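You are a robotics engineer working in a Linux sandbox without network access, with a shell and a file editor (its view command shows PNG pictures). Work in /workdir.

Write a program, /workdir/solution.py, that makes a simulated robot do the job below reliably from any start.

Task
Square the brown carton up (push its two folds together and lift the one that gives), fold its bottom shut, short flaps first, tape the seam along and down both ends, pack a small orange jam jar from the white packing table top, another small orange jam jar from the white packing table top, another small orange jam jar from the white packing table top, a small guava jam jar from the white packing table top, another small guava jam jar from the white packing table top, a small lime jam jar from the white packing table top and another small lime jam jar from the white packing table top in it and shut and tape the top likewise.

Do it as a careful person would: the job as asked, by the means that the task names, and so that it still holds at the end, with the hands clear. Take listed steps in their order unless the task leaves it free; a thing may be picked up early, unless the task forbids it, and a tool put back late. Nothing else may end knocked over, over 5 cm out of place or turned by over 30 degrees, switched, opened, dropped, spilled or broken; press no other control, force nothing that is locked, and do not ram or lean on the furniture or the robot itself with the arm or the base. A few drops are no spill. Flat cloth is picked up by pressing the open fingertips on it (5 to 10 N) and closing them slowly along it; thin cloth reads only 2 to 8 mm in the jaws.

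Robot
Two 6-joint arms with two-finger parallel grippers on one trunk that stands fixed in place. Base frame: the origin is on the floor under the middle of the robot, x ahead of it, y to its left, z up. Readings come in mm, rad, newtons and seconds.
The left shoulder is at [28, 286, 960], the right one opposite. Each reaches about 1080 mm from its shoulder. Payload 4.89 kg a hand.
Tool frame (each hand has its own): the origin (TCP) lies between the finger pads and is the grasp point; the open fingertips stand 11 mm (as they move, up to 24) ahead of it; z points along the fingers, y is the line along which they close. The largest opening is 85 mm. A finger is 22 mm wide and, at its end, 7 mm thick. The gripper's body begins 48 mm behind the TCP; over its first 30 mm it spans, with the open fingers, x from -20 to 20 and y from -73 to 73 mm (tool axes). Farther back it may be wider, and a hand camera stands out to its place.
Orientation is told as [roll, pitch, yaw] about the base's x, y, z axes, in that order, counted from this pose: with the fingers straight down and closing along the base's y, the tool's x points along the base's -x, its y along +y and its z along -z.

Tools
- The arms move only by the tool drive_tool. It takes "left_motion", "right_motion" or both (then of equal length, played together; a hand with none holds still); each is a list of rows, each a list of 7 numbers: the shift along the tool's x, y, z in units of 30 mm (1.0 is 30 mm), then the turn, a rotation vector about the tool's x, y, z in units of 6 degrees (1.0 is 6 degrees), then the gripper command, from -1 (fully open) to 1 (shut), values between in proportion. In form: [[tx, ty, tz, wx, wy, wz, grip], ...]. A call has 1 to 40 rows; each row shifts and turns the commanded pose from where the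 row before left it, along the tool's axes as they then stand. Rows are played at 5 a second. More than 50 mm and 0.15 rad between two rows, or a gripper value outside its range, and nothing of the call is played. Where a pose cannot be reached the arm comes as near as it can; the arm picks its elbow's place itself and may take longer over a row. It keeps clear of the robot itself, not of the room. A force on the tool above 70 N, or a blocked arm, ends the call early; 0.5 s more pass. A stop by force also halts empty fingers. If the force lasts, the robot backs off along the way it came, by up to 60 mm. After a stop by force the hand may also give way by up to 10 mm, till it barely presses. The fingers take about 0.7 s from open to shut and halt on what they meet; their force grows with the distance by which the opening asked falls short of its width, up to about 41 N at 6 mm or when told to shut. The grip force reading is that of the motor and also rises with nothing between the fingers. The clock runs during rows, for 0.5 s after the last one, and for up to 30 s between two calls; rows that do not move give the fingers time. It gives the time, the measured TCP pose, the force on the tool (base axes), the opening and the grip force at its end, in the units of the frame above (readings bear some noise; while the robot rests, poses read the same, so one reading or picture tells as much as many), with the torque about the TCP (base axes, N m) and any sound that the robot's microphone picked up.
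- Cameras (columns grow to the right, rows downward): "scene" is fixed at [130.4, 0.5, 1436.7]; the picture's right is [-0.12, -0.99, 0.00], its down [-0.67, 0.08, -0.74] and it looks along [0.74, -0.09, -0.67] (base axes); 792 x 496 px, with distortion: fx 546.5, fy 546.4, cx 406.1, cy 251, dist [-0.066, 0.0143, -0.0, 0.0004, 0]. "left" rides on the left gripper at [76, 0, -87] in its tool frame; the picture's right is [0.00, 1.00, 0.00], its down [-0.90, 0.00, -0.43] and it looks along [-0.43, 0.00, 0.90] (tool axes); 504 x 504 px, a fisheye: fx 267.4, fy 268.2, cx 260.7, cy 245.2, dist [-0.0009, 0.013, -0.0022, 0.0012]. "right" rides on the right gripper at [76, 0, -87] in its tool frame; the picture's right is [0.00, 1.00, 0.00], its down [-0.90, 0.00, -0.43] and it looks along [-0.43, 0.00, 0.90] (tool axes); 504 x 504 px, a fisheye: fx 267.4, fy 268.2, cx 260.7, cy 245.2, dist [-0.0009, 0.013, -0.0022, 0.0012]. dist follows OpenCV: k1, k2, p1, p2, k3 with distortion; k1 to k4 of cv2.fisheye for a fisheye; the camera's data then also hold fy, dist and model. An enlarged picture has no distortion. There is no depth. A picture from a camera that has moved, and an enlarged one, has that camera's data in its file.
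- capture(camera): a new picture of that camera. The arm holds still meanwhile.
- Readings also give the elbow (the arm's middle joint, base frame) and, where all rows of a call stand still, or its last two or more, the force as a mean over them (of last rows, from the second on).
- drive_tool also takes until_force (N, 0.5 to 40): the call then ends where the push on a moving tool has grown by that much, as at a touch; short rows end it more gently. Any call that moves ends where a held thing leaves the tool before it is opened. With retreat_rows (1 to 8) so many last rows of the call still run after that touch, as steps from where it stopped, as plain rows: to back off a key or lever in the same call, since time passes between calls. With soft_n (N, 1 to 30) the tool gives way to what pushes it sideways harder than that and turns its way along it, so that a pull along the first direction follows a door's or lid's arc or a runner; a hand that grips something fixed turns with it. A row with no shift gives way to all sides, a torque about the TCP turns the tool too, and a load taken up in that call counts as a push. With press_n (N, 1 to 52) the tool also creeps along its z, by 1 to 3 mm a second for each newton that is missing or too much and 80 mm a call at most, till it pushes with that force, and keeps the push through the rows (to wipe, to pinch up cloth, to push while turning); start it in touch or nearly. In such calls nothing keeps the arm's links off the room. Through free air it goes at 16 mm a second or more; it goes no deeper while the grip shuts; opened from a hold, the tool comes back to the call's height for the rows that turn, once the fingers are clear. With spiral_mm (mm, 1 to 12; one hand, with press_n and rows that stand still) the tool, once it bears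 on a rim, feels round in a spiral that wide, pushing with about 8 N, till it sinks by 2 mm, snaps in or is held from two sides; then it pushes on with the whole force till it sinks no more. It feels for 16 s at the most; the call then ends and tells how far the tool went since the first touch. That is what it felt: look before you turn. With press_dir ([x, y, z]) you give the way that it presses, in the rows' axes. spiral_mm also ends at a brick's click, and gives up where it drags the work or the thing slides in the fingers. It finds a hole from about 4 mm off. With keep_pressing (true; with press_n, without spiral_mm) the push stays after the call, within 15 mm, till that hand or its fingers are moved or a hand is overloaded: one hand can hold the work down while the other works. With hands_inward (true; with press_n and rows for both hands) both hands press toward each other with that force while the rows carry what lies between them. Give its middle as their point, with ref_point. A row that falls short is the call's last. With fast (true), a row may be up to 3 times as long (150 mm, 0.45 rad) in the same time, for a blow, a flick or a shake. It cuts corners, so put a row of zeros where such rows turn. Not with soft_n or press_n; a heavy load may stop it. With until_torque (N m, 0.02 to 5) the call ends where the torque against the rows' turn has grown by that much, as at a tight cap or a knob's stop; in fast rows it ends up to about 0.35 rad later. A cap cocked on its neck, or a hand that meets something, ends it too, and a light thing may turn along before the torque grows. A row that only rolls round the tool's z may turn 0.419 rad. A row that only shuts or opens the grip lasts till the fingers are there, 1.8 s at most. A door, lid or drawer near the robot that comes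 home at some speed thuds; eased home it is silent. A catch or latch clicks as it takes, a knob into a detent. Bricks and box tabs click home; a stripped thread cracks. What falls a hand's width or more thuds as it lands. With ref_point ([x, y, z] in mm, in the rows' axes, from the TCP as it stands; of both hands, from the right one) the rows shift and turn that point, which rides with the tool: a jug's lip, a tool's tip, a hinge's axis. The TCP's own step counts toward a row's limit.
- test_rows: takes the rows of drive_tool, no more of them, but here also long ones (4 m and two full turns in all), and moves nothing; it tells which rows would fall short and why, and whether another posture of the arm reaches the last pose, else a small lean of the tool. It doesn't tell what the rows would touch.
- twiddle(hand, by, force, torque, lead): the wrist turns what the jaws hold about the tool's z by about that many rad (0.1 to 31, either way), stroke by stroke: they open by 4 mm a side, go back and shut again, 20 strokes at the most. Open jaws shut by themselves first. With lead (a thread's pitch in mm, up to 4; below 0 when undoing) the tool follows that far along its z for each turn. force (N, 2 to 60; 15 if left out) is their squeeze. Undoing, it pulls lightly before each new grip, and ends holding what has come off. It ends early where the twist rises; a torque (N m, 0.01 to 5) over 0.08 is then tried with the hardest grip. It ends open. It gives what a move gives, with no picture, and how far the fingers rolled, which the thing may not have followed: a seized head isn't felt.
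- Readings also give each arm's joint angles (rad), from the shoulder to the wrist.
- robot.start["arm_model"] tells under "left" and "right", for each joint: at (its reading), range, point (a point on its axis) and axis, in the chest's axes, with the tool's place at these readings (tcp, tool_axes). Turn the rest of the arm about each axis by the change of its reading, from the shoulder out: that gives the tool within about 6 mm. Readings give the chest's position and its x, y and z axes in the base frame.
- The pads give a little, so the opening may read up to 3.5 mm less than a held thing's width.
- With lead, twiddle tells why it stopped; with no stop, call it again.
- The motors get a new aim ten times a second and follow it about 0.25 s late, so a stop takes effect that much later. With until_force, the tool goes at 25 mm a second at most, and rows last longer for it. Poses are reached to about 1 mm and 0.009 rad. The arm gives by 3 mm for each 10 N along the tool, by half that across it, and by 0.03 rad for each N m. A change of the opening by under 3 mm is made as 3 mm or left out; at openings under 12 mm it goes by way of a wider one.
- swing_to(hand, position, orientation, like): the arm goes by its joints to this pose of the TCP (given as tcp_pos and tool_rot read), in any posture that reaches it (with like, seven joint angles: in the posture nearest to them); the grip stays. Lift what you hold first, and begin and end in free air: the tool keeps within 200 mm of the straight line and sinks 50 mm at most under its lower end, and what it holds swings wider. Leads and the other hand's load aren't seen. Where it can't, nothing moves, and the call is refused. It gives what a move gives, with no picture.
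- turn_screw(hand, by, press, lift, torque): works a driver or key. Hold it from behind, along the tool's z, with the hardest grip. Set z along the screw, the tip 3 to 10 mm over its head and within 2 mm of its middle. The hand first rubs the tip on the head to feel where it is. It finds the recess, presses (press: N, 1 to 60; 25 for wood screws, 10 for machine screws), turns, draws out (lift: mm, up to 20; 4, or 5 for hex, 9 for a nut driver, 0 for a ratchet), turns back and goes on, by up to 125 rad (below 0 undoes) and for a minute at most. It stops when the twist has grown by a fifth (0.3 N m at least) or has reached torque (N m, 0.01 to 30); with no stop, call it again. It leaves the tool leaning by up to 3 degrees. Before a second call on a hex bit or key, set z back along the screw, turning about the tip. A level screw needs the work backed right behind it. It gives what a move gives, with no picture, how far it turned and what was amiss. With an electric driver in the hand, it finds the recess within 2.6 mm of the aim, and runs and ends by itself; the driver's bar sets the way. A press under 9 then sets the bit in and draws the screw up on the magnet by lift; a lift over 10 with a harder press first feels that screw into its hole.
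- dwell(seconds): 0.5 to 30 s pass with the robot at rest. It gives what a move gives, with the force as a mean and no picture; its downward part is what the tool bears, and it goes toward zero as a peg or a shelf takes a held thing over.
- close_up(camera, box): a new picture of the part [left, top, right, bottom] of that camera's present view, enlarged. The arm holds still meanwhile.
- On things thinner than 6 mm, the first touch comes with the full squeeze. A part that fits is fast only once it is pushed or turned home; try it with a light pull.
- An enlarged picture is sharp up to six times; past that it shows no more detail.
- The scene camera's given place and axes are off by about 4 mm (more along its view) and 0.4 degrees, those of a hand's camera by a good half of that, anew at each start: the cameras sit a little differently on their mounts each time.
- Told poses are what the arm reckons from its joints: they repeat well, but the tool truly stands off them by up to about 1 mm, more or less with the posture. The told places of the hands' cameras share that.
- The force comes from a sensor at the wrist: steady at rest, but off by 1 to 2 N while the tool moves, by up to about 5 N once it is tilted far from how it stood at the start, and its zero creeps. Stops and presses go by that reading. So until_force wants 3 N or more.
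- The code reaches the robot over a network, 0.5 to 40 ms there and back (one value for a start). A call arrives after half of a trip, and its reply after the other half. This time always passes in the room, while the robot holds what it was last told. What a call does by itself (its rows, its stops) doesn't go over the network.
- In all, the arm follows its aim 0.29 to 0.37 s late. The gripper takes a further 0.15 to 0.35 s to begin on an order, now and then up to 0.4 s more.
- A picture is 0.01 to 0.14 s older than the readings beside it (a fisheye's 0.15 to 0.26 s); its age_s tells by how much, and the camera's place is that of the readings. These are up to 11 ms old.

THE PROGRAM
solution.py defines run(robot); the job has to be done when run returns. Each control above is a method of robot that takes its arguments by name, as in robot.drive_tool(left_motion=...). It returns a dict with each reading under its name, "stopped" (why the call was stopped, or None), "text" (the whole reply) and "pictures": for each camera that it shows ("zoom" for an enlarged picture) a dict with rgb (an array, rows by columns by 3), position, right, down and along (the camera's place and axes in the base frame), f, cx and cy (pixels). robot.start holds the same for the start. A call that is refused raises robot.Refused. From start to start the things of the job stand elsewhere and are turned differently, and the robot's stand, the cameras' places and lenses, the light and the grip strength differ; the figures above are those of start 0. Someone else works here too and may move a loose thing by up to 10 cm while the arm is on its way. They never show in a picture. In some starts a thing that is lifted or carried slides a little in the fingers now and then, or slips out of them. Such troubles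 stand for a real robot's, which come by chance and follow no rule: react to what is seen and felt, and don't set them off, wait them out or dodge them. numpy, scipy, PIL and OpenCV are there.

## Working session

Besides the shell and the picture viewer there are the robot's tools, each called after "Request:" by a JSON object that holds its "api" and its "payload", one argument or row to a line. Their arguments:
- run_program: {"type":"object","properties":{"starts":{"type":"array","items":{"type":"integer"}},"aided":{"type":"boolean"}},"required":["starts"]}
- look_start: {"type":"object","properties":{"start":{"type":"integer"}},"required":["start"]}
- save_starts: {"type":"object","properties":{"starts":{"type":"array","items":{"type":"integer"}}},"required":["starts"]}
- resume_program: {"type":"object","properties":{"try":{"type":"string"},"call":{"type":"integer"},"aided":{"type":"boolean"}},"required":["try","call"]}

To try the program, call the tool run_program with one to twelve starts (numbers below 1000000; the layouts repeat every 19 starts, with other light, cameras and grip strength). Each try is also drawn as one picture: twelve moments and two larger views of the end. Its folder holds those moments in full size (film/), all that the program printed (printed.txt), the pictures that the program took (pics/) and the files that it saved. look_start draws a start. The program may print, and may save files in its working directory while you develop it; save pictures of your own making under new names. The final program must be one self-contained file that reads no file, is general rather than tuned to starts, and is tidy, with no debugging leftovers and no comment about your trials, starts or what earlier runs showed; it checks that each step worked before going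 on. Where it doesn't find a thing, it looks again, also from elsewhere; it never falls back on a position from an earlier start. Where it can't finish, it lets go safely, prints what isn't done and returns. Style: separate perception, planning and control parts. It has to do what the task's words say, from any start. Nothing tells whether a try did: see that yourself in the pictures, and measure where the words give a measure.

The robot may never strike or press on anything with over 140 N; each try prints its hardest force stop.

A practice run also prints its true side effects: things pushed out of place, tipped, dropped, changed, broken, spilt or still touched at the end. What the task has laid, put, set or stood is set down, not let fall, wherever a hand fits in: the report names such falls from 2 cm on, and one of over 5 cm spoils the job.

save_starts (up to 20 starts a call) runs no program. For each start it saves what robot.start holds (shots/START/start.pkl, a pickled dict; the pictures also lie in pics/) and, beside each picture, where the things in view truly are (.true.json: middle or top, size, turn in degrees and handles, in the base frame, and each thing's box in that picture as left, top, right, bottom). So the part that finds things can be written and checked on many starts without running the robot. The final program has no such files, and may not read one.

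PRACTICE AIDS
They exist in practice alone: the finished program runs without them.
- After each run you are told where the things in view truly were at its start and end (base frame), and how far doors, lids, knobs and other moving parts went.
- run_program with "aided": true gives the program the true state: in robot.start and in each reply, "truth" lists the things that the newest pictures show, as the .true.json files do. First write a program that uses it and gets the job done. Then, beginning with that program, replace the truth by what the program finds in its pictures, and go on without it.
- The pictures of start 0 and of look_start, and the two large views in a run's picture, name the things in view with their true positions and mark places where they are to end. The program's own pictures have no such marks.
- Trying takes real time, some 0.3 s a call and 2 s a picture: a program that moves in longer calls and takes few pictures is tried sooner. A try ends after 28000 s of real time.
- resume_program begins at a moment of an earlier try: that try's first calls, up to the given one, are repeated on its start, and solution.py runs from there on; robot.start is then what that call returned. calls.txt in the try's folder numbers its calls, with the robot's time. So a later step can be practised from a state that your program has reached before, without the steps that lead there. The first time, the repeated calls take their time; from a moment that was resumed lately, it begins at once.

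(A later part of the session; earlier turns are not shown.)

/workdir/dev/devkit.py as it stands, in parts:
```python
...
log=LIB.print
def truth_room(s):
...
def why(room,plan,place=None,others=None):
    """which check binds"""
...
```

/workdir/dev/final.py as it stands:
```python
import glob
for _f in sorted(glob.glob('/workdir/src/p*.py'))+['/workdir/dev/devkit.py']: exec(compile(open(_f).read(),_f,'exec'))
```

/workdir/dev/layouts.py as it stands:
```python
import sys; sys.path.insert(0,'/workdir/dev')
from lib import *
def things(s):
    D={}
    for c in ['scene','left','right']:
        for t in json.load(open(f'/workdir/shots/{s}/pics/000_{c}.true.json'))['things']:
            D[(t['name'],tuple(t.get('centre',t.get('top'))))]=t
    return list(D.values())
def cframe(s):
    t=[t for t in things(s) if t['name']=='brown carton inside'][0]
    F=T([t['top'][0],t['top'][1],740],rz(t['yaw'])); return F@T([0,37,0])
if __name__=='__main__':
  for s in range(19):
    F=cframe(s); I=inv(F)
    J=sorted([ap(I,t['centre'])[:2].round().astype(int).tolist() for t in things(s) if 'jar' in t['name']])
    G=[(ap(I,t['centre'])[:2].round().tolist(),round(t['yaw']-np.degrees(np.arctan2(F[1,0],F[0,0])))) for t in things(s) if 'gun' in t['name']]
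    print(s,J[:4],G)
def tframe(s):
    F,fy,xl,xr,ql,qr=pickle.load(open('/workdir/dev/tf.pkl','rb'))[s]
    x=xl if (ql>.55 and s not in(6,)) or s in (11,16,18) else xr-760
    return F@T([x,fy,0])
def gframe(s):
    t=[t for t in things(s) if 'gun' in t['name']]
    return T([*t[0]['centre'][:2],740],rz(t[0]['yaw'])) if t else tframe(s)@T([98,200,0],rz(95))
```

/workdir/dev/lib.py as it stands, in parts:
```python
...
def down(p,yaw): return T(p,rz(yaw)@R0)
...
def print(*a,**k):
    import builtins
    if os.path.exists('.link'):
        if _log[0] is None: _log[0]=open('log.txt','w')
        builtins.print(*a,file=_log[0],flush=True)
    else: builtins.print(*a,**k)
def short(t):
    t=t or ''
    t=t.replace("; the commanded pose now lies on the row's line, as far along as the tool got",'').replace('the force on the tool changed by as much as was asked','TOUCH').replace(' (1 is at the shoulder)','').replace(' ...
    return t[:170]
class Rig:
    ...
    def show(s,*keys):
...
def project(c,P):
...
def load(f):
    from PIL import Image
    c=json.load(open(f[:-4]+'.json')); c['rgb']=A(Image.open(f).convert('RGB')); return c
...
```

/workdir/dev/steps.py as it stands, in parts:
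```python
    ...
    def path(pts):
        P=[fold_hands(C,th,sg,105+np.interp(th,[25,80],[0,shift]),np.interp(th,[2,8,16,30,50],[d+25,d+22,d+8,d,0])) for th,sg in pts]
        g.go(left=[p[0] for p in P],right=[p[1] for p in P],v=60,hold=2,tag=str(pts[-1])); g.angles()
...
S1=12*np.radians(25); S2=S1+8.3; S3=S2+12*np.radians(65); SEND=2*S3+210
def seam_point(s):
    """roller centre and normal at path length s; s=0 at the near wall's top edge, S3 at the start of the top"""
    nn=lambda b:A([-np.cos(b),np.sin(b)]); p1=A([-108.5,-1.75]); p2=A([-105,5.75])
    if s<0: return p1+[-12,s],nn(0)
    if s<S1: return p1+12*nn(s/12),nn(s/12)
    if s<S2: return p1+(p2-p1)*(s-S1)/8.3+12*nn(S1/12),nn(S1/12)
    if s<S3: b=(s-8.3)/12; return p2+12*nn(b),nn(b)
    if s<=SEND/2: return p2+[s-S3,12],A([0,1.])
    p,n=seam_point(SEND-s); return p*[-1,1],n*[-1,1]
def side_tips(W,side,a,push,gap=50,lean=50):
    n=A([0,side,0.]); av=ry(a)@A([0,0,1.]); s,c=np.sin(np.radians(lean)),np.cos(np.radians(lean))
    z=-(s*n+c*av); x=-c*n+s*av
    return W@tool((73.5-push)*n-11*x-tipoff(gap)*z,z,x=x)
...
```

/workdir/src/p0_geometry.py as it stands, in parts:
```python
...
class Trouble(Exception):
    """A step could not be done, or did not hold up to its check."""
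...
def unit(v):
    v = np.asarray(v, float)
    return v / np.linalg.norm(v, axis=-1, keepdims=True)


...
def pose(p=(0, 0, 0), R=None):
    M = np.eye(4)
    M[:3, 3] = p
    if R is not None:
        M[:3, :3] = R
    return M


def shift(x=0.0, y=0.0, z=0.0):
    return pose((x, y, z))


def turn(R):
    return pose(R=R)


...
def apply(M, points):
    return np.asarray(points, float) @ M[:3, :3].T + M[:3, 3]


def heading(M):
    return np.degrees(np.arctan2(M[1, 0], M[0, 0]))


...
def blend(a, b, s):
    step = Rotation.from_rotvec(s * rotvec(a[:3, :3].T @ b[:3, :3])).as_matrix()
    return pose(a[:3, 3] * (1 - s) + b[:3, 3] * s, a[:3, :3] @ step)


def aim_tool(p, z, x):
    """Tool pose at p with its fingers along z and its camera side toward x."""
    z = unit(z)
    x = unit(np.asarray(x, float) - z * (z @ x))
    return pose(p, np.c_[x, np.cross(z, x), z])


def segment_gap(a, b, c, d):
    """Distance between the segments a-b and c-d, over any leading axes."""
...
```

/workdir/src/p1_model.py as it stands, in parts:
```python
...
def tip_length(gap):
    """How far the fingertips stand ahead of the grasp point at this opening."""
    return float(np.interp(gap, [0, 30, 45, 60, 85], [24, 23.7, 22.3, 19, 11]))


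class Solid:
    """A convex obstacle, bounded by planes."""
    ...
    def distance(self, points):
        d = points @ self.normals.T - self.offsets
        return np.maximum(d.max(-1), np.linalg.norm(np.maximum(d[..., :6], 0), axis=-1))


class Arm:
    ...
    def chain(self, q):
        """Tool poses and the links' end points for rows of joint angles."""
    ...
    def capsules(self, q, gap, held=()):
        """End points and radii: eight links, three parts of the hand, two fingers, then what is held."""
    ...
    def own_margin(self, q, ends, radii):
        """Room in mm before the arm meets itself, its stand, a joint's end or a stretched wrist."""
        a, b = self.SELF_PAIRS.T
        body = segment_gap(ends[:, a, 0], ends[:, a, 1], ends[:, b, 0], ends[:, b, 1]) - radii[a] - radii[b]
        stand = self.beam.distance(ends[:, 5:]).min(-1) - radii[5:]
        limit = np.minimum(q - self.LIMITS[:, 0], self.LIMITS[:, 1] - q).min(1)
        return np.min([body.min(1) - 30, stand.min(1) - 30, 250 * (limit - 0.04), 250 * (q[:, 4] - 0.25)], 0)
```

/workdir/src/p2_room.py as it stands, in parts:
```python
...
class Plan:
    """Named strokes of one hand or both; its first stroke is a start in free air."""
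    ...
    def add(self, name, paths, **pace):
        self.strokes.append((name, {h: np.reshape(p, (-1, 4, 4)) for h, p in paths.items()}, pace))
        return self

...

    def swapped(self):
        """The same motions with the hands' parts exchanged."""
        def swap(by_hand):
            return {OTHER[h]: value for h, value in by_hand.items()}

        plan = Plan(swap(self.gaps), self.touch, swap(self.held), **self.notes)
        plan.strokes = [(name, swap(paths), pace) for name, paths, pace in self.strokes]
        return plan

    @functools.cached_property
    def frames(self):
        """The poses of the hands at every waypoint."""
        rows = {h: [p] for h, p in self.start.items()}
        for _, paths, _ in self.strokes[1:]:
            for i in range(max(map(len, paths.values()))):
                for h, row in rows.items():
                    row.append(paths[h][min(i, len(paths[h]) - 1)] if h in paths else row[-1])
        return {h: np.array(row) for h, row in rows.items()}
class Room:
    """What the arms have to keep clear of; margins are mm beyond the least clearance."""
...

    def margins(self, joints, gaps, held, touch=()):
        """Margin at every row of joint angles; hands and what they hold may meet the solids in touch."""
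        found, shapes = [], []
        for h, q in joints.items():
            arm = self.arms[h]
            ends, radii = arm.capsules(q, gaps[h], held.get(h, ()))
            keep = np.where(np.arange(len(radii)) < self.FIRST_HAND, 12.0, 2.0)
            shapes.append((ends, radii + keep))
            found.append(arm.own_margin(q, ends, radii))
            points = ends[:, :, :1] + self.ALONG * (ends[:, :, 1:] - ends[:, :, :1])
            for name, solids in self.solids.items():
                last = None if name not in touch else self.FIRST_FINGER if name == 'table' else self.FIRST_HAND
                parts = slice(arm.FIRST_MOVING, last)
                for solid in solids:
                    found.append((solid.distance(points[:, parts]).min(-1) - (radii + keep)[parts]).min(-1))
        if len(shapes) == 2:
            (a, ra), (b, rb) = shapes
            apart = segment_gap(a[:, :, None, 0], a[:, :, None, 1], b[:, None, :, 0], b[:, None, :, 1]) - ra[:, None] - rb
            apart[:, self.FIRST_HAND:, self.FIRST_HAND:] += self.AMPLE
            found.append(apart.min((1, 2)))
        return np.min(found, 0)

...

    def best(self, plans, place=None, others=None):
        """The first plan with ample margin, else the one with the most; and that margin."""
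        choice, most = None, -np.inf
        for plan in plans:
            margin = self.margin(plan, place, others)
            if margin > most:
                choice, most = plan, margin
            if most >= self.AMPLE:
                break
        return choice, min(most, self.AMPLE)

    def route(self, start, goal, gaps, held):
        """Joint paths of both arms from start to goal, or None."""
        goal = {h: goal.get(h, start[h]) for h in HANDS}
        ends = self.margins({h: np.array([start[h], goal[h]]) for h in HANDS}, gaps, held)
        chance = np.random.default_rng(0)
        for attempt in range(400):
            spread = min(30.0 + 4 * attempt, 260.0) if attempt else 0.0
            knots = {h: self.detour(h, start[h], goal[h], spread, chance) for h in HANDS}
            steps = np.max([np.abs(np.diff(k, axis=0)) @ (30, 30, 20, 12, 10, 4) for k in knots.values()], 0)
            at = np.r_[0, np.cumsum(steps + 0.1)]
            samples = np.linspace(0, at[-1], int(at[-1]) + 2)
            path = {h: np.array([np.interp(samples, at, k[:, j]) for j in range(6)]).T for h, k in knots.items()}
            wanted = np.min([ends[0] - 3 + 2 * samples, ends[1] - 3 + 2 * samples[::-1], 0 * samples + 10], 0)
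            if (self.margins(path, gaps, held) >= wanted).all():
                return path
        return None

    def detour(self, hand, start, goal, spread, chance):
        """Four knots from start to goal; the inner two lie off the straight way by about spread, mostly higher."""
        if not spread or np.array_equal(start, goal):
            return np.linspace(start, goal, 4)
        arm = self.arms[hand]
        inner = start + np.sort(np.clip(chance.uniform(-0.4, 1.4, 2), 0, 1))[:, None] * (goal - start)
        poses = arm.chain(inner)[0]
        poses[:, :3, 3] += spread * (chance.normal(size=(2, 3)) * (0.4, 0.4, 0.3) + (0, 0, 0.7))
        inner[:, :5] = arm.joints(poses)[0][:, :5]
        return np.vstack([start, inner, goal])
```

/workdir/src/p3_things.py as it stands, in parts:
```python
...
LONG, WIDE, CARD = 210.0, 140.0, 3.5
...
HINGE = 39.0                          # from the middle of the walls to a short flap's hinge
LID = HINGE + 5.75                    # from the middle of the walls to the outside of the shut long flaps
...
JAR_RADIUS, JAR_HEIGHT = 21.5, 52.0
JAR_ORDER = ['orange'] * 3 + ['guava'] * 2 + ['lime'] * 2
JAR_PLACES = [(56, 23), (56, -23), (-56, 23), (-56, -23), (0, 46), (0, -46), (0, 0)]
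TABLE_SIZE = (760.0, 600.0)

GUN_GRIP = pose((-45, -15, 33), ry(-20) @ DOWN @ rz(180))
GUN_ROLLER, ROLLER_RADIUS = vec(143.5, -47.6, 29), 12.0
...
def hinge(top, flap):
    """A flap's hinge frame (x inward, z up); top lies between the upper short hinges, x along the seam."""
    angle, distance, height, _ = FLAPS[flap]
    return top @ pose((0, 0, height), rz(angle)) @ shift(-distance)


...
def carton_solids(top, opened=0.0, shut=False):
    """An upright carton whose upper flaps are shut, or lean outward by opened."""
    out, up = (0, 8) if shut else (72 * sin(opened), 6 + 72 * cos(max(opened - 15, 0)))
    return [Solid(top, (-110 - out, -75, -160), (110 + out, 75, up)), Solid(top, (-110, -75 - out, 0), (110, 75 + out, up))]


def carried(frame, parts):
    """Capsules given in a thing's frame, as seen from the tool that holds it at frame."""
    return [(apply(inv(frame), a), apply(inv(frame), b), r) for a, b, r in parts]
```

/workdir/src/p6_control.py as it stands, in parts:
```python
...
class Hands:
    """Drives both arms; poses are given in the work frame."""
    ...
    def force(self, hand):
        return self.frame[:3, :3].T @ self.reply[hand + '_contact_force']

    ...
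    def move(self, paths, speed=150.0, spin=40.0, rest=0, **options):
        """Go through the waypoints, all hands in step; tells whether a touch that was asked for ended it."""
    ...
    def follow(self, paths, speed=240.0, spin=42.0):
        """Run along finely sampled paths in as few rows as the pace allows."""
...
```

```bash
cd /workdir && cat > dev/t_feas2.py <<'E'
import sys; A=sys.argv[1:]; sys.argv[1:]=[]
exec(open('/workdir/dev/t_feas.py').read())
def search(room,S,hd,vmin,drop,things):
    best=(-100,None,'')
    for u in (340,300,380,260,420,460,500,540):
        for dv in (0,25,50,80,110):
            v=108*abs(sin(hd))+73*abs(cos(hd))+vmin+dv; K=pose((u,v,0),rz(hd)); sol=room.solids; worst=(99,'')
            box=Solid(K,(-110,-75,-1),(110,75,100))
            if len(things): worst=(box.distance(things).min()-21.5-10,'foot')
            for n,P in S.items():
                if worst[0]<=best[0]: break
                room.solids={k:x for k,x in sol.items() if k not in drop and not(n=='tape' and k=='gun')}
                p,m=room.best(P,K)
                if m<worst[0]: worst=(m,n+':'+why(room,p,K) if m>best[0] else '')
            room.solids=sol
            if worst[0]>best[0]: best=(worst[0],(u,round(v),hd),worst[1])
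    return f'{best[0]:.0f} {best[1]} {best[2]}'
for s in map(int,A):
    F,room,gun,flat,jars=truth_room(s); t=time.time()
    G=apply(gun,[(-140,-15,0),(-80,-15,0),(-20,-15,0),(36,-20,0),(135,-42,0)]); J=np.vstack([[p for _,p in jars],G])
    for hd in range(90,181,10):
        print(s,'B',search(room,B,hd,5,(),J),'|| T',search(room,Tp,hd,-10,('jars',),G),'|| F',search(room,Fl,hd,5,(),J),'|| S',search(room,Sp,hd,0,(),J),flush=True)
E
(python3 dev/t_feas2.py 8 > /tmp/a.txt &  python3 dev/t_feas2.py 13 > /tmp/b.txt; wait); cat /tmp/a.txt /tmp/b.txt
```

```text
8 B -5 (300, 138, 90) tape:l leaflet -5 || T -20 (260, 178, 90) tape:l leaflet -20 || F 4 (340, 163, 90) f2:l gun 4 || S -0 (260, 133, 90) ss:r self -0
8 B 8 (260, 149, 100) short:r reach 8 || T -34 (260, 219, 100) short:r self -34 || F -6 (340, 234, 100) f2:l gun -6 || S -6 (260, 144, 100) ss:r self -6
8 B 13 (260, 211, 110) tape:l leaflet 13 || T -42 (260, 226, 110) short:pair -42 || F -21 (260, 156, 110) f2:l gun -21 || S -8 (260, 176, 110) ss:r self -8
8 B 7 (300, 215, 120) short:r reach 7 || T -27 (340, 230, 120) short:r self -27 || F -53 (260, 245, 120) f2:r leaflet -53 || S -11 (260, 180, 120) ss:r self -11
8 B 22 (340, 215, 130) short:r reach 22 || T 7 (540, 170, 130) short:l reach 7 || F -53 (380, 135, 130) f2:l table -53 || S -0 (460, 210, 130) ss:l leaflet -0
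8 B 29 (420, 180, 140) short:pair 29 || T 11 (500, 165, 140) tape:l reach 11 || F -53 (340, 130, 140) f2:r leaflet -53 || S 14 (420, 205, 140) ss:r self 14
8 B 29 (380, 172, 150) short:pair 29 || T 5 (460, 157, 150) tape:l reach 5 || F -37 (260, 122, 150) f2:l self -37 || S 18 (340, 197, 150) ss:r self 18
8 B 19 (340, 161, 160) tape:l self 19 || T 3 (380, 146, 160) aside:r leaflet 4 || F -46 (260, 136, 160) f2:l self -46 || S 20 (300, 186, 160) foot
8 B 9 (300, 176, 170) tape:l self 9 || T -9 (380, 161, 170) tape:l self -9 || F -51 (540, 146, 170) f1:pair -122 || S 19 (300, 141, 170) sl:r self 19
8 B -1 (300, 188, 180) tape:l self -1 || T -7 (340, 88, 180) tape:l self -7 || F -52 (500, 128, 180) f1:pair -118 || S 8 (300, 183, 180) sl:l leaflet 8
13 B -8 (260, 163, 90) tape:l leaflet -8 || T -41 (260, 208, 90) short:pair -41 || F 4 (340, 163, 90) f2:l gun 4 || S -13 (260, 158, 90) ss:r self -13
13 B -15 (260, 204, 100) tape:l leaflet -15 || T -49 (260, 219, 100) short:pair -49 || F -6 (340, 234, 100) f2:l gun -6 || S -21 (260, 169, 100) ss:r self -21
13 B -9 (260, 211, 110) short:r reach -9 || T -48 (260, 226, 110) short:r self -48 || F -30 (340, 241, 110) f2:l table -30 || S -16 (260, 206, 110) ss:l leaflet -16
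13 B 0 (260, 215, 120) short:r reach 0 || T -31 (420, 230, 120) short:r self -31 || F -71 (300, 245, 120) f2:l self -71 || S -12 (260, 210, 120) ss:l leaflet -12
13 B 26 (340, 215, 130) tape:l leaflet 26 || T 7 (500, 145, 130) short:r self 7 || F -53 (340, 135, 130) f2:l table -53 || S -0 (420, 210, 130) ss:l leaflet -0
13 B 29 (380, 180, 140) short:pair 29 || T 3 (420, 195, 140) aside:r leaflet 4 || F -53 (340, 130, 140) f2:r leaflet -53 || S 15 (380, 205, 140) ss:r self 15
13 B 29 (340, 172, 150) short:pair 29 || T 3 (380, 157, 150) short:r self 3 || F -49 (260, 147, 150) f1:pair -49 || S 17 (300, 197, 150) ss:r self 17
13 B 18 (340, 161, 160) tape:l self 18 || T 3 (340, 146, 160) aside:r leaflet 4 || F -53 (260, 136, 160) f2:r leaflet -53 || S 11 (300, 186, 160) sl:pair 11
13 B 7 (300, 176, 170) tape:l self 7 || T -10 (300, 161, 170) tape:l self -10 || F -53 (500, 206, 170) f1:pair -113 || S -5 (300, 201, 170) sl:r leaflet -5
13 B -3 (260, 188, 180) foot || T -7 (300, 88, 180) tape:l self -7 || F -52 (340, 128, 180) f1:pair -116 || S -3 (260, 183, 180) foot
```

```bash
cd /workdir && python3 - <<'E'
s=open('src/p4_plans.py').read()
a=s.index('def short_flap_plans'); b=s.index('def long_flap_path')
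s=s[:a]+'''def short_flap_plans(top, opened):
    """Both hands fold the short flaps; the right one, wide open, then holds them both down."""
    for right_lean, (turned, left_lean), (mine, other, side), spin in itertools.product(
            (25, 5), ((0, 15), (180, 15), (0, 0), (180, 0)), (('near', 'far', -20), ('far', 'near', 20)), (-90, 90)):
        def right(angle, lean=None, clear=0):
            lean = np.interp(angle, [10, 60], [right_lean, 25]) if lean is None else lean
            radius = np.interp(angle, [50, 90], [55, 60.5])
            return flap_tip(hinge(top, mine), angle, radius, lean, clear, side, 85, spin, pad=True)

        def left(angle, clear=0):
            radius, lean = np.interp(angle, [40, 90], [53, 47]), np.interp(angle, [0, 90], [left_lean, 40])
            return flap_tip(hinge(top, other), angle, radius, lean, clear, spin=turned)

        angles = sweep(opened, 100)
        clear = 8 if opened else 22
        outside = {'left': left(angles[0], clear), 'right': right(angles[0], clear=clear)}
        plan = Plan({'left': 0, 'right': 85}, ('carton',))
        plan.add('start', {h: M @ shift(z=-65) for h, M in outside.items()}).add('lower', outside, speed=100)
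        plan.add('fold', {'left': [left(a) for a in angles], 'right': [right(a) for a in angles]}, speed=50, rest=1)
        plan.add('bridge', {'right': [right(97, a) for a in (15, 7, 0)] + [shift(z=-8) @ right(97, 0)]}, speed=50, rest=1)
        yield plan.add('leave', {'left': [left(70), left(70) @ shift(z=-70)]}, speed=120)


'''+s[b:]
a=s.index('def side_tips'); b=s.index('SPREAD =')
s=s[:a]+'''def tip_over_plans(hand, start, goal, half, heights, way):
    """One hand's part in a quarter turn of the carton, which is held between the fingertips of both.

    start and goal lie on the table under it, their y toward the left hand; half is the distance of the walls
    from its middle, heights are those of its middle before and after, way is the turn's sign about y."""
    normal = vec(0, 1 if hand == 'left' else -1, 0)
    for (lean, spin), first in itertools.product(((50, 0), (65, 0), (35, 180), (50, 180), (65, 180), (80, 0), (80, 180)),
                                                 (-45, -60, -30, -75, -15, -90, 0)):
        def at(s, push, clear=0):
            middle = blend(start, goal, s) @ shift(z=heights[0] * cos(90 * s) + heights[1] * sin(90 * s) + clear)
            out = ry(way * (first + 90 * s)) @ UP
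            z, x = -(sin(lean) * normal + cos(lean) * out), sin(lean) * out - cos(lean) * normal
            return {hand: middle @ aim_tool((half - push) * normal - FINGER * x - tip_length(50) * z, z, x) @ turn(rz(spin))}

        plan = Plan({hand: 50}, ('carton',), variant=(lean, spin, first)).add('start', at(0, -40, 50))
        plan.add('reach', at(0, -14), speed=120).add('squeeze', at(0, 2), speed=20, rest=2)
        plan.add('turn', together([at(s, 2, 12) for s in np.linspace(0, 1, 10)]), speed=80, spin=25)
        plan.add('set', at(1, 2), speed=20, rest=1).add('leave', at(1, -20), speed=40)
        yield plan.add('leave', at(1, -45, 70))


'''+s[b:]
s=s.replace("def gun_plan(gun, grip=GUN_GRIP)","def gun_plan(gun, grip)").replace("def tape_plan(top, grip=GUN_GRIP)","def tape_plan(top, grip)")
a=s.index('def aside_plan'); 
s=s.replace("def aside_plan(top, spin):","def aside_plan(top, spin, lean):").replace("(28, -56, surface + z), 50, spin)","(28, -56, surface + z), lean, spin)")
open('src/p4_plans.py','w').write(s)
s=open('src/p3_things.py').read()
s=s.replace("GUN_GRIP = pose((-45, -15, 33), ry(-20) @ DOWN @ rz(180))","GUN_GRIPS = [pose((-45, -15, 33), ry(-tilt) @ DOWN @ rz(180)) for tilt in (20, 35)]")
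open('src/p3_things.py','w').write(s)
E
cat > dev/t_feas.py <<'E'
import sys,time; sys.path.insert(0,'/workdir/dev')
from final import *
Room.AMPLE=25
E4=np.eye(4)
def stages(tag,z,opened):
    top=shift(z=z)
    return {tag+k:[v] for k,v in dict(tape=[tape_plan(top,G) for G in GUN_GRIPS],aside=[aside_plan(top,s,l) for s in (0,180) for l in (50,30)],right=list(right_flap_plans(top,opened)),left=list(left_flap_plans(top,opened)),short=list(short_flap_plans(top,opened))).items()}
S={**stages('T',84,45),**stages('B',153,0),'ss':[list(spread_plans(shift(z=84),('near','far')))],'sl':[list(spread_plans(shift(z=84),('left','right')))]}
FL=[]
for yaw in (0,-90,90,180):
    half,side=(73.5,108.5) if yaw%180==0 else (108.5,73.5); Y=turn(rz(yaw))
    for way in (1,-1): FL.append(((yaw,way),[list(tip_over_plans(h,Y,Y,half,hs,way)) for hs in ((side,LID),(114,side)) for h in HANDS]))
def search(room,hds,things):
    best=(-100,None,'')
    for hd in hds:
      for u in (340,380,300,420,460):
        for dv in (0,20,45,75):
            v=108*abs(sin(hd))+73*abs(cos(hd))-8+dv; K=pose((u,v,0),rz(hd)); sol=room.solids
            worst=(Solid(K,(-110,-75,-1),(110,75,100)).distance(things).min()-21.5-10,'foot')
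            for n,(P,) in S.items():
                if worst[0]<=best[0]: break
                room.solids={k:x for k,x in sol.items() if not(n[0]=='T' and k=='jars') and not(n[1:]=='tape' and k=='gun')}
                p,m=room.best(P,K)
                if m<worst[0]: worst=(m,n+':'+why(room,p,K) if m>best[0] else '')
            room.solids=sol
            if worst[0]>best[0]:
                fb=(-999,)
                for key,parts in FL:
                    if cos(hd+key[0]-60)<0: continue
                    w=(99,)
                    for P in parts:
                        p,m=room.best(P,K)
                        if m<w[0]: w=(m,f'flip{key}'+why(room,p,K))
                        if m<max(fb[0],best[0]): break
                    if w[0]>fb[0]: fb=w
                if fb[0]<worst[0]: worst=fb
            if worst[0]>best[0]: best=(worst[0],(u,round(v),hd),worst[1])
    return f'{best[0]:.0f} {best[1]} {best[2]}'
for s in map(int,sys.argv[1:]):
    F,room,gun,flat,jars=truth_room(s); t=time.time()
    G=apply(gun,[(-140,-15,0),(-80,-15,0),(-20,-15,0),(36,-20,0),(135,-42,0)]); J=np.vstack([[p for _,p in jars],G])
    print(s,search(room,(100,110,90,120,80) if s not in (8,13,16,18) else (150,140,160,130),J),round(time.time()-t),flush=True)
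E
(python3 dev/t_feas.py 12 7 1 3 10 0 2 4 5 6 > /tmp/a.txt &  python3 dev/t_feas.py 8 16 13 18 9 11 14 15 17 > /tmp/b.txt; wait); cat /tmp/a.txt /tmp/b.txt
```

```text
12 3 (300, 100, 90) Ttape:l leaflet 3 15
7 6 (340, 100, 90) flip(0, 1)l gun 6 8
1 11 (300, 111, 100) flip(0, -1)r reach 11 27
3 5 (340, 100, 90) Ttape:l leaflet 5 8
10 -6 (380, 111, 100) Ttape:l leaflet -6 5
0 3 (300, 100, 90) Ttape:l leaflet 3 8
2 6 (340, 111, 100) flip(0, 1)l gun 6 7
4 3 (340, 100, 90) Ttape:l leaflet 3 8
5 6 (340, 100, 90) flip(0, 1)l gun 6 8
6 6 (340, 100, 90) flip(0, 1)l gun 6 6
8 -14 (300, 162, 140) flip(0, 1)r leaflet -14 67
16 -6 (300, 142, 130) ss:r self -6 84
13 -18 (300, 197, 130) flip(0, -1)r jars -18 33
18 -11 (300, 197, 130) flip(0, 1)l gun -11 55
9 15 (340, 100, 90) Ttape:l table 15 21
11 11 (300, 111, 100) Ttape:l leaflet 11 24
14 7 (300, 111, 100) Ttape:l leaflet 7 9
15 -3 (380, 111, 100) Ttape:l leaflet -3 14
17 3 (340, 100, 90) Ttape:l leaflet 3 5
```

```bash
cd /workdir && cat > dev/t_feas2.py <<'E'
import sys,time; sys.path.insert(0,'/workdir/dev')
from final import *
Room.AMPLE=25
def stages(tag,z,opened):
    top=shift(z=z)
    return {tag+k:v for k,v in dict(tape=[tape_plan(top,G) for G in GUN_GRIPS],aside=[aside_plan(top,s,l) for s in (0,180) for l in (50,25)],right=list(right_flap_plans(top,opened)),left=list(left_flap_plans(top,opened)),short=list(short_flap_plans(top,opened))).items()}
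S={**stages('T',84,45),'ss':list(spread_plans(shift(z=84),('near','far'))),'sl':list(spread_plans(shift(z=84),('left','right')))}
for s in map(int,sys.argv[1:]):
    F,room,gun,flat,jars=truth_room(s); sol=room.solids
    for hd in (100,110,120,130,140):
      for u in (300,380,460):
        v=108*abs(sin(hd))+73*abs(cos(hd))-5; K=pose((u,v,0),rz(hd)); o=[]
        for n,P in S.items():
            room.solids={k:x for k,x in sol.items() if not(n[0]=='T' and k=='jars') and not(n[1:]=='tape' and k=='gun')}
            p,m=room.best(P,K)
            if m<14: o.append(n+':'+why(room,p,K))
        print(s,hd,u,' | '.join(o))
E
python3 dev/t_feas2.py 7 10
```

```text
7 100 300 Tright:r reach 12
7 100 380 Tright:r reach -3
7 100 460 Tright:r reach -24
7 110 300 Tright:r reach -30
7 110 380 Tright:r reach -43
7 110 460 Taside:r reach 2 | Tright:r reach -61
7 120 300 Taside:r reach -2 | Tright:r reach -65
7 120 380 Taside:r lim3 -19 | Tright:r reach -75
7 120 460 Taside:r reach -28 | Tright:r reach -91
7 130 300 Taside:r reach -29 | Tright:r reach -91
7 130 380 Taside:r reach -37 | Tright:r reach -98 | sl:pair 13
7 130 460 Taside:r reach -51 | Tright:r reach -112 | sl:pair 3
7 140 300 Ttape:l self 9 | Taside:r reach -49 | Tright:r reach -109
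7 140 380 Taside:r reach -54 | Tright:r reach -113
7 140 460 Taside:r reach -66 | Tright:r reach -124
10 100 300 Ttape:l leaflet -9 | Tleft:l self 14
10 100 380 Ttape:l leaflet -9
10 100 460 Ttape:l leaflet -9
10 110 300 Ttape:l leaflet 1 | Tleft:l self 12
10 110 380 Ttape:l leaflet 1 | Tright:r reach 7
10 110 460 Ttape:l leaflet 1 | Tright:r lim3 -19
10 120 300 Tright:r lim3 -19
10 120 380 Tright:r reach -25
10 120 460 Tright:r reach -41
10 130 300 Ttape:l self 11 | Tright:r reach -42
10 130 380 Taside:r reach 13 | Tright:r reach -49
10 130 460 Taside:r reach -2 | Tright:r reach -62
10 140 300 Ttape:l self -59 | Taside:r reach 0 | Tright:r reach -60
10 140 380 Taside:r lim3 -6 | Tright:r reach -64
10 140 460 Taside:r lim3 -19 | Tright:r reach -74
```

```bash
cd /workdir && cat > /tmp/opt.py <<'E'
import numpy as np
from scipy.optimize import minimize
rng=np.random.default_rng(1)
def cons(v,kind,ang):
    P=v[:14].reshape(7,2); c=v[14]; o=[]
    for i in range(7):
        x,y=P[i]; a=ang[i]; d=np.array([np.cos(a),np.sin(a)]); n=np.array([-d[1],d[0]])
        o+=[105-21.5-abs(x)-c,70-21.5-abs(y)-c]
        o+=[13.25-abs(x)-c*.6] if kind[i]==0 else [kind[i]*x-34.75-c]
        ex=28.5*abs(d)+11*abs(n); o+=[105-abs(x)-ex[0]-c,70-abs(y)-ex[1]-c]
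        kn=71*abs(d)+14*abs(n); o+=[107+34-abs(x)-kn[0],72+32-abs(y)-kn[1]]
        for j in range(i):
            r=P[j]-P[i]; o.append(np.linalg.norm(r)-43-c)
            o.append(np.hypot(max(abs(r@d)-28.5,0),max(abs(r@n)-11,0))-21.5-c)
    return np.array(o)
res=[]
for t in range(260):
    kind=rng.permutation([[1,1,1,0,0,-1,-1],[1,1,0,0,0,-1,-1],[1,1,1,0,-1,-1,-1]][t%3]); ang=np.radians(rng.choice([0,90,90],7))
    v=np.r_[np.c_[kind*60+rng.normal(size=7)*8,rng.uniform(-40,40,7)].ravel(),0]
    r=minimize(lambda v:-v[14],v,method='SLSQP',constraints=dict(type='ineq',fun=cons,args=(kind,ang)),options=dict(maxiter=60))
    if cons(r.x,kind,ang).min()>-.05: res.append((round(r.x[14],1),r.x[:14].reshape(7,2).round().tolist(),np.degrees(ang).tolist()))
for r in sorted(res,reverse=True)[:6]: print(r)
E
timeout 500 python3 /tmp/opt.py
```

```text
(np.float64(7.0), [[70.0, 42.0], [-5.0, -33.0], [42.0, -0.0], [-55.0, -29.0], [70.0, -42.0], [-9.0, 29.0], [-61.0, 30.0]], [0.0, 90.0, 0.0, 90.0, 0.0, 0.0, 90.0])
(np.float64(6.4), [[-9.0, 42.0], [-9.0, -14.0], [-68.0, 20.0], [41.0, -42.0], [70.0, -2.0], [-64.0, -35.0], [47.0, 42.0]], [0.0, 90.0, 0.0, 0.0, 0.0, 0.0, 0.0])
(np.float64(6.0), [[-76.0, 19.0], [-8.0, 41.0], [-10.0, -15.0], [-66.0, -31.0], [41.0, 33.0], [77.0, -5.0], [41.0, -42.0]], [90.0, 0.0, 90.0, 0.0, 90.0, 90.0, 0.0])
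(np.float64(5.9), [[-10.0, 33.0], [78.0, 4.0], [46.0, 43.0], [-78.0, -23.0], [41.0, -33.0], [-9.0, -29.0], [-59.0, 33.0]], [90.0, 90.0, 0.0, 90.0, 90.0, 90.0, 90.0])
(np.float64(5.8), [[41.0, 4.0], [78.0, -33.0], [70.0, 43.0], [-53.0, 29.0], [-7.0, -28.0], [-3.0, 30.0], [-65.0, -28.0]], [0.0, 90.0, 0.0, 90.0, 90.0, 90.0, 90.0])
(np.float64(5.8), [[41.0, 4.0], [-54.0, -33.0], [70.0, 43.0], [10.0, -41.0], [78.0, -33.0], [-9.0, 32.0], [-78.0, 31.0]], [0.0, 90.0, 0.0, 0.0, 90.0, 0.0, 90.0])
```

```bash
cd /workdir && python3 - <<'E'
s=open('src/p2_room.py').read()
a=s.index('    def margins('); b=s.index('    def best(')
s=s[:a]+'''    def margins(self, joints, gaps, held, touch=(), others=None):
        """Margin at every row of joint angles; hands and what they hold may meet the solids in touch.

        others gives the joint angles and opening of a hand that stands still."""
        found, shapes = [], []
        for h, q in joints.items():
            arm = self.arms[h]
            ends, radii = arm.capsules(q, gaps[h], held.get(h, ()))
            found.append(arm.own_margin(q, ends, radii))
            radii = self.padded(radii)
            shapes.append((ends, radii))
            points = ends[:, :, :1] + self.ALONG * (ends[:, :, 1:] - ends[:, :, :1])
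            for name, solids in self.solids.items():
                last = None if name not in touch else self.FIRST_FINGER if name == 'table' else self.FIRST_HAND
                parts = slice(arm.FIRST_MOVING, last)
                found += [(solid.distance(points[:, parts]).min(-1) - radii[parts]).min(-1) for solid in solids]
        for h, (q, gap) in (others or {}).items():
            if h not in joints:
                ends, radii = self.arms[h].capsules(q[None], gap, held.get(h, ()))
                shapes.append((ends, self.padded(radii)))
        if len(shapes) == 2:
            (a, ra), (b, rb) = shapes
            apart = segment_gap(a[:, :, None, 0], a[:, :, None, 1], b[:, None, :, 0], b[:, None, :, 1]) - ra[:, None] - rb
            apart[:, self.FIRST_HAND:, self.FIRST_HAND:] += self.AMPLE
            found.append(apart.min((1, 2)))
        return np.min(found, 0)

    def padded(self, radii):
        return radii + np.where(np.arange(len(radii)) < self.FIRST_HAND, 12.0, 2.0)

    def margin(self, plan, place=None, others=None):
        """The least margin of a plan, moved to place if that is given."""
        joints, least = {}, np.inf
        for h, poses in plan.frames.items():
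            joints[h], beyond = self.arms[h].joints(poses if place is None else place @ poses)
            least = min(least, -beyond.max() - 5)
            if np.abs(np.diff(joints[h], axis=0)).max(initial=0) > 2.0:
                return -500.0
        return least if least < -20 else min(least, self.margins(joints, plan.gaps, plan.held, plan.touch, others).min())

'''+s[b:]
a=s.index('    def route('); b=s.index('    def detour(')
s=s[:a]+'''    def route(self, start, goal, gaps, held, others):
        """Joint paths through free air from start to goal, or None."""
        ends = self.margins({h: np.array([start[h], goal[h]]) for h in goal}, gaps, held, (), others)
        chance = np.random.default_rng(0)
        for attempt in range(400):
            spread = min(30.0 + 3 * attempt, 260.0) if attempt else 0.0
            knots = {h: self.detour(h, start[h], goal[h], spread, chance) for h in goal}
            steps = np.max([np.abs(np.diff(k, axis=0)) @ (30, 30, 20, 12, 10, 4) for k in knots.values()], 0)
            at = np.r_[0, np.cumsum(steps + 0.1)]
            samples = np.linspace(0, at[-1], int(at[-1]) + 2)
            path = {h: np.array([np.interp(samples, at, k[:, j]) for j in range(6)]).T for h, k in knots.items()}
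            wanted = np.min([ends[0] - 3 + 3 * samples, ends[1] - 3 + 3 * samples[::-1], 0 * samples + 10], 0)
            if (self.margins(path, gaps, held, (), others) >= wanted).all():
                return path
        return None

'''+s[b:]
s=s.replace("if not spread or np.array_equal(start, goal):","if not spread:")
s=s.replace(s[s.index('    def swapped'):s.index('    @functools')],'''    def beside(self, other):
        """This plan played together with a plan of the same strokes for the other hand."""
        plan = Plan({**self.gaps, **other.gaps}, self.touch, **self.notes)
        plan.strokes = [(name, {**a, **b}, pace) for (name, a, pace), (_, b, _) in zip(self.strokes, other.strokes)]
        return plan

''')
open('src/p2_room.py','w').write(s)

s=open('src/p4_plans.py').read()
a=s.index('def long_flap_path'); b=s.index('def seam_point')
s=s[:a]+'''def long_flap_plan(hand, top, opened, radii, leans, **tool):
    angles = sweep(opened, 90)

    def at(angle, clear=0):
        radius = np.interp(angle, [-20, 0, 30, 90], [55 if opened else radii[0], *radii])
        return flap_tip(hinge(top, hand), angle, radius, np.interp(angle, [0, 90], leans), clear, **tool)

    outside = at(angles[0], 8 if opened else 22)
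    plan = Plan({hand: tool.get('gap', 0)}, ('carton',), spin=tool['spin']).add('start', {hand: outside @ shift(z=-65)})
    plan.add('lower', {hand: outside}, speed=100)
    return plan.add('fold', {hand: [at(a) for a in angles]}, speed=40, rest=1), at(90)


def left_flap_plans(top, opened):
    """The left hand folds the left long flap, from its middle, and stays on it until it is relieved."""
    for leans, spin in itertools.product(((20, 45), (5, 35)), (0, 180)):
        plan, shut = long_flap_plan('left', top, opened, (67, 59, 42), leans, spin=spin)
        plan.add('press', {'left': shift(z=-8) @ shut}, speed=30, rest=1)
        yield plan.add('leave', {'left': [shift(z=10) @ shut, shift(z=20) @ shut @ shift(z=-70)]}, speed=100)


def two_tips(top, first, second, lean, spin):
    """Tool pose with the fingertips' lower corners at two points, leaning to the right of their line."""
    first, second = vec(*first), vec(*second)
    along = unit(second - first)
    aside = unit(np.cross(along, UP))
    up = np.cross(aside, along)
    z, x = -(cos(lean) * up + sin(lean) * aside), cos(lean) * aside - sin(lean) * up
    gap = np.linalg.norm(second - first) - 7
    return top @ aim_tool((first + second) / 2 - FINGER * x - tip_length(gap) * z, z, x) @ turn(rz(spin))


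def right_flap_plans(top, opened):
    """The right hand folds the right long flap and holds both long flaps, with a fingertip on each.

    Once the tape has joined them, it goes aside to the right flap's edge, out of the gun's way."""
    surface = LID - HINGE
    for (leans, aside), spin in itertools.product((((15, 45), 50), ((5, 25), 30), ((-8, 10), 20)), (0, 180)):
        def across(first, second, y=14):
            return {'right': two_tips(top, (25, y, surface + first), (75, -14, surface + second), 45, spin)}

        def edge(z):
            return {'right': two_tips(top, (-28, -56, surface + z), (28, -56, surface + z), aside, spin)}

        plan, shut = long_flap_plan('right', top, opened, (67, 62, 57), leans, side=-50, gap=50, spin=spin)
        plan.add('hold', together([across(7, 0, -12), across(7, 0), across(-5, -5)]), speed=40, spin=20, rest=2)
        plan.add('aside', across(6, 6), speed=30).add('aside', together([across(25, 25), edge(20)]))
        plan.add('aside', edge(-5), speed=30, rest=1)
        yield plan.add('leave', {'right': [edge(12)['right'], edge(20)['right'] @ shift(z=-70)]}, speed=80)


'''+s[b:]
s=s.replace("np.interp(s, [-25, 10, 40, 150, 240], [0, -25, -35, -35, -50])","np.interp(s, [-25, 10, 40, 150, 240], [0, -25, -35, -35, -42])")
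s=s.replace("def wall(z, push, tilt=-50)","def wall(z, push, tilt=-48)").replace("gun_pose(top, grip, c, -50) for c in ((125, 22), (134, 12))] + [wall(-8, -5)]","gun_pose(top, grip, c, -42) for c in ((123, 24), (132, 12))] + [wall(-8, -5, -44)]")
s=s.replace("for tilt in (-45, -40, -35, -30):","for tilt in (-44, -40, -36, -32):").replace("(28, 0, 0)) @ wall(-52, 4, -40)","(22, 0, 0)) @ wall(-52, 4, -38)")
a=s.index('def tip_over_plans'); b=s.index('SPREAD =')
s=s[:a]+'''def carry_plans(hand, start, goal, heights, pitch):
    """One hand's part in carrying the carton by its long walls, between the fingertips of both hands.

    start and goal lie on the table under it, heights are those of its middle before and after, and pitch is
    its turn about the line between the hands."""
    normal = vec(0, 1 if hand == 'left' else -1, 0)
    for (lean, spin), middle_angle in itertools.product(((50, 0), (35, 180), (65, 0), (50, 180), (65, 180), (80, 0)),
                                                        (0, -15, 15, -30, 30, -45, 45)):
        def at(s, push, clear=0):
            height = heights[0] * cos(pitch * s) + heights[1] * abs(sin(pitch * s)) + clear
            out = ry(middle_angle + pitch * (s - 0.5)) @ UP
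            z, x = -(sin(lean) * normal + cos(lean) * out), sin(lean) * out - cos(lean) * normal
            tool = aim_tool((WIDE / 2 + CARD - push) * normal - FINGER * x - tip_length(50) * z, z, x) @ turn(rz(spin))
            return {hand: blend(start, goal, s) @ shift(z=height) @ tool}

        plan = Plan({hand: 50}, ('carton',)).add('start', at(0, -45, 50))
        plan.add('reach', at(0, -14), speed=120).add('squeeze', at(0, 2), speed=20, rest=2)
        plan.add('carry', together([at(s, 2, 12) for s in np.linspace(0, 1, 10)]), speed=80, spin=25)
        plan.add('set', at(1, 2), speed=20, rest=1).add('leave', at(1, -20), speed=40)
        yield plan.add('leave', at(1, -45, 50))


'''+s[b:]
s=s.replace("SPREAD = 92.0","SPREAD = 100.0")
s+='''

JAR_GRIP = JAR_HEIGHT + 2             # height of the grasp point over a jar's foot


def pick_plans(hand, place, leans):
    """Take a standing jar by its lid and shoulder; the hand leans about its closing line."""
    for lean, angle in itertools.product(leans, range(0, 360, 15)):
        depth = np.interp(abs(lean), [0, 40], [0, 16])
        grip = pose((0, 0, JAR_GRIP - depth), rz(angle) @ ry(lean) @ DOWN)
        at = shift(*place[:2]) @ grip
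        plan = Plan({hand: 64}, ('jar',), grip=grip, lean=lean).add('start', {hand: at @ shift(z=-70)})
        yield plan.add('reach', {hand: at}, speed=80).add('lift', {hand: shift(z=75) @ at}, speed=100)


def jar_parts(grip):
    return carried(grip, [((0, 0, 21), (0, 0, 31), 24)])


def put_plans(hand, foot, grip, angles, height, touch):
    """Lower a held jar from this height until its foot is at foot; angles are turns about its own axis."""
    for angle in angles:
        at = foot @ turn(rz(angle)) @ grip
        plan = Plan({hand: 49}, touch, {hand: jar_parts(grip)}).add('start', {hand: shift(z=height) @ at})
        plan.add('lower', {hand: shift(z=7) @ at}, speed=70)
        plan.add('set', {hand: shift(z=-6) @ at}, speed=15, until_force=4)
        yield plan.add('leave', {hand: [at @ shift(z=-30), shift(z=height - 30) @ at @ shift(z=-30)]}, speed=100)


def pack_plans(hand, top, slot):
    """Lower an upright jar into its place in the open carton."""
    x, y, angle = slot
    floor = -2 * HINGE + CARD / 2 - CARD * (abs(x) < LONG / 2 - 70)
    grip = pose((0, 0, JAR_GRIP), DOWN)
    inward = -np.sign(y if angle == 0 else x) or 1
    first = -90 * inward if angle == 0 else 90 + 90 * inward
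    return put_plans(hand, top @ shift(x, y, floor), grip, (first, first + 180), 150, ('carton', 'table'))
'''
open('src/p4_plans.py','w').write(s)
s=open('src/p3_things.py').read()
s=s.replace("JAR_PLACES = [(56, 23), (56, -23), (-56, 23), (-56, -23), (0, 46), (0, -46), (0, 0)]","JAR_SLOTS = [(69, 41, 0), (69, -41, 0), (41, 0, 0), (-3, 31, 90), (-3, -31, 90),     # x, y, the jaws' closing line\n             (-60, 31, 90), (-60, -31, 90)]")
open('src/p3_things.py','w').write(s)
E
cat > src/p7_job.py <<'E'


# ----------------------------------------------------------------------------
# Control: moving through free air
# ----------------------------------------------------------------------------

class Mover:
    """Chooses among a step's variants and brings the hands to their start."""

    LEAST = -8.0

    def __init__(self, hands, room):
        self.hands, self.room, self.held = hands, room, {}

    def joints(self, hand, at=None):
        return self.room.arms[hand].joints([self.hands.aim(hand) if at is None else at])[0][0]

    def others(self):
        return {h: (self.joints(h), self.hands.gap(h)) for h in HANDS}

    def choose(self, plans, what, busy=False):
        """The best variant; a hand that has no part in it makes way, unless it is busy."""
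        plans = list(plans)
        plan, margin = self.room.best(plans, others=self.others())
        if margin < self.room.AMPLE and not busy and len(plan.gaps) == 1:
            alone, free = self.room.best(plans)
            if free > margin + 1:
                self.make_way(OTHER[next(iter(alone.gaps))], alone)
                plan, margin = self.room.best(plans, others=self.others())
        if margin < self.LEAST:
            raise Trouble(f'there is no room to {what}')
        return plan

    def make_way(self, hand, plan=None):
        """Park a hand high up on its own side, clear of a plan of the other one."""
        arm = self.room.arms[hand]
        stands = [vec(a, 0.0, 1.7, 1.7, 1.57, self.joints(hand)[5] / 2) for a in (0.2, -0.1, -0.4, -0.7)]
        if plan is not None:
            stands.sort(key=lambda q: -min(self.room.margin(plan, others={hand: (q, 85)}), 40))
        self.travel({hand: arm.chain(np.array(stands))[0][0]})

    def travel(self, poses, gaps=None):
        """Go to these poses through free air, and set the openings on the way."""
        gaps = gaps or {}
        widest = {h: max(self.hands.gap(h), gaps.get(h, 0)) for h in HANDS}
        start, goal = {h: self.joints(h) for h in poses}, {h: self.joints(h, M) for h, M in poses.items()}
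        path = self.room.route(start, goal, widest, self.held, self.others())
        if path is None:
            raise Trouble('there is no free way for the arms')
        self.hands.opening.update(gaps)
        self.hands.follow({h: [*self.room.arms[h].chain(q[:-1])[0], poses[h]] for h, q in path.items()})

    def begin(self, plan):
        self.travel(plan.start, {h: gap for h, gap in plan.gaps.items() if h not in self.held})
        return plan
E
cat >> dev/devkit.py <<'E'
class Dev(Hands):
    def __init__(s,robot,n=0):
        Hands.__init__(s,robot); s.n=n; s.truth=robot.start.get('truth'); s.tag=''; s.hist={}; s.mem={}
    def call(s,c,**k):
        r=Hands.call(s,c,**k); s.n+=1
        if 'truth' in r: s.truth=r['truth']
        return r
    def say(s):
        r=s.reply
        log(f"[{s.n}] t={r['time']:.0f} {s.tag}",*[f"{h[0].upper()} p{s.pose(h)[:3,3]} f{s.force(h)} g{s.gap(h):.1f}" for h in HANDS],*[LIB.short(l) for l in r['text'].split('\n') if not l.startswith(('time','chest','left_','right_','left joints','right joints'))]); s.tag=''
        s.hist[s.n]=(dict(s.command),dict(s.opening),s.frame,dict(s.mem)); pickle.dump(s.hist,open('state2.pkl','wb'))
    def drive(s,*a,**k):
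        try: return Hands.drive(s,*a,**k)
        finally: s.say()
    def grip(s,*a,**k): Hands.grip(s,*a,**k); s.tag='grip'; s.say()
    def play(s,plan,*names):
        t=False
        for name,paths,pace in plan.strokes[1:]:
            if name in names or not names: s.tag=name; t=s.move(paths,**pace)
        return t
    def resume(s,run,n):
        H=pickle.load(open(glob.glob(f'/workdir/runs/{run:03d}_*')[0]+'/state2.pkl','rb')); s.hist={k:v for k,v in H.items() if k<=n}
        c,o,s.frame,m=s.hist[max(s.hist)]; s.command,s.opening,s.mem=dict(c),dict(o),dict(m); s.n=n
    def zoom(s,start,p,rad):
        c=pickle.load(open(f'/workdir/shots/{start}/start.pkl','rb'))['pictures']['scene']; pb=apply(s.frame,p); uv=LIB.project(c,pb); k=rad*c['f']/np.linalg.norm(pb-c['position']); kx=k*1.6
        s.call('close_up',camera='scene',box=[int(max(0,uv[0]-kx)),int(max(0,uv[1]-k)),int(min(792,uv[0]+kx)),int(min(496,uv[1]+k))]); s.angles()
    F=property(lambda s:s.frame); body=LIB.Rig.body; angles=LIB.Rig.angles; show=LIB.Rig.show
    def thing(s,name): return [t for t in s.truth if t['name']==name]
    def place(s):
        t=s.thing('brown carton')[0]; c=apply(inv(s.frame),t['centre']); return c,t['yaw']-heading(s.frame),t['tilt']
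    def end(s): s.call('close_up',camera='left',box=[240,470,270,500])
E
cat > solution.py <<'E'
import sys; sys.path.insert(0,'/workdir/dev')
from final import *
def run(robot):
    F,room,gun,flat,jars=truth_room(12)
    g=Dev(robot,121); g.frame=F; g.opening=dict(left=55,right=50); m=Mover(g,room)
    look=lambda:g.zoom(12,[350,130,100],190)
    def carry(P,Q,hs,pitch):
        parts=[room.best(list(carry_plans(h,P,Q,hs,pitch))) for h in HANDS]; plan=parts[0][0].beside(parts[1][0]); log('carry',[p[1] for p in parts],why(room,plan))
        m.begin(plan); g.play(plan,'reach','squeeze','carry'); look(); g.play(plan,'set','leave'); look()
    try:
        P=pose((356,130.5,0),rz(86)); Q=pose((340,150,0),rz(70)); K=pose((300,121,0),rz(110))
        room.solids['carton']=carton_solids(P@shift(z=153),shut=True)
        carry(P,Q,(114,114),0)
        room.solids['carton']=carton_solids(Q@shift(z=153),shut=True)
        carry(Q,Q,(114,108.5),-90)
        room.solids['carton']=[Solid(Q,(-120,-75,0),(120,75,220))]
        carry(Q,Q,(108.5,LID),-90)
        room.solids['carton']=carton_solids(Q@shift(z=84))
        carry(Q,K,(LID,LID),0)
        g.show('carton')
    except Trouble as e: log('TROUBLE',e)
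    g.end()
E
```

```text
(no output)
```

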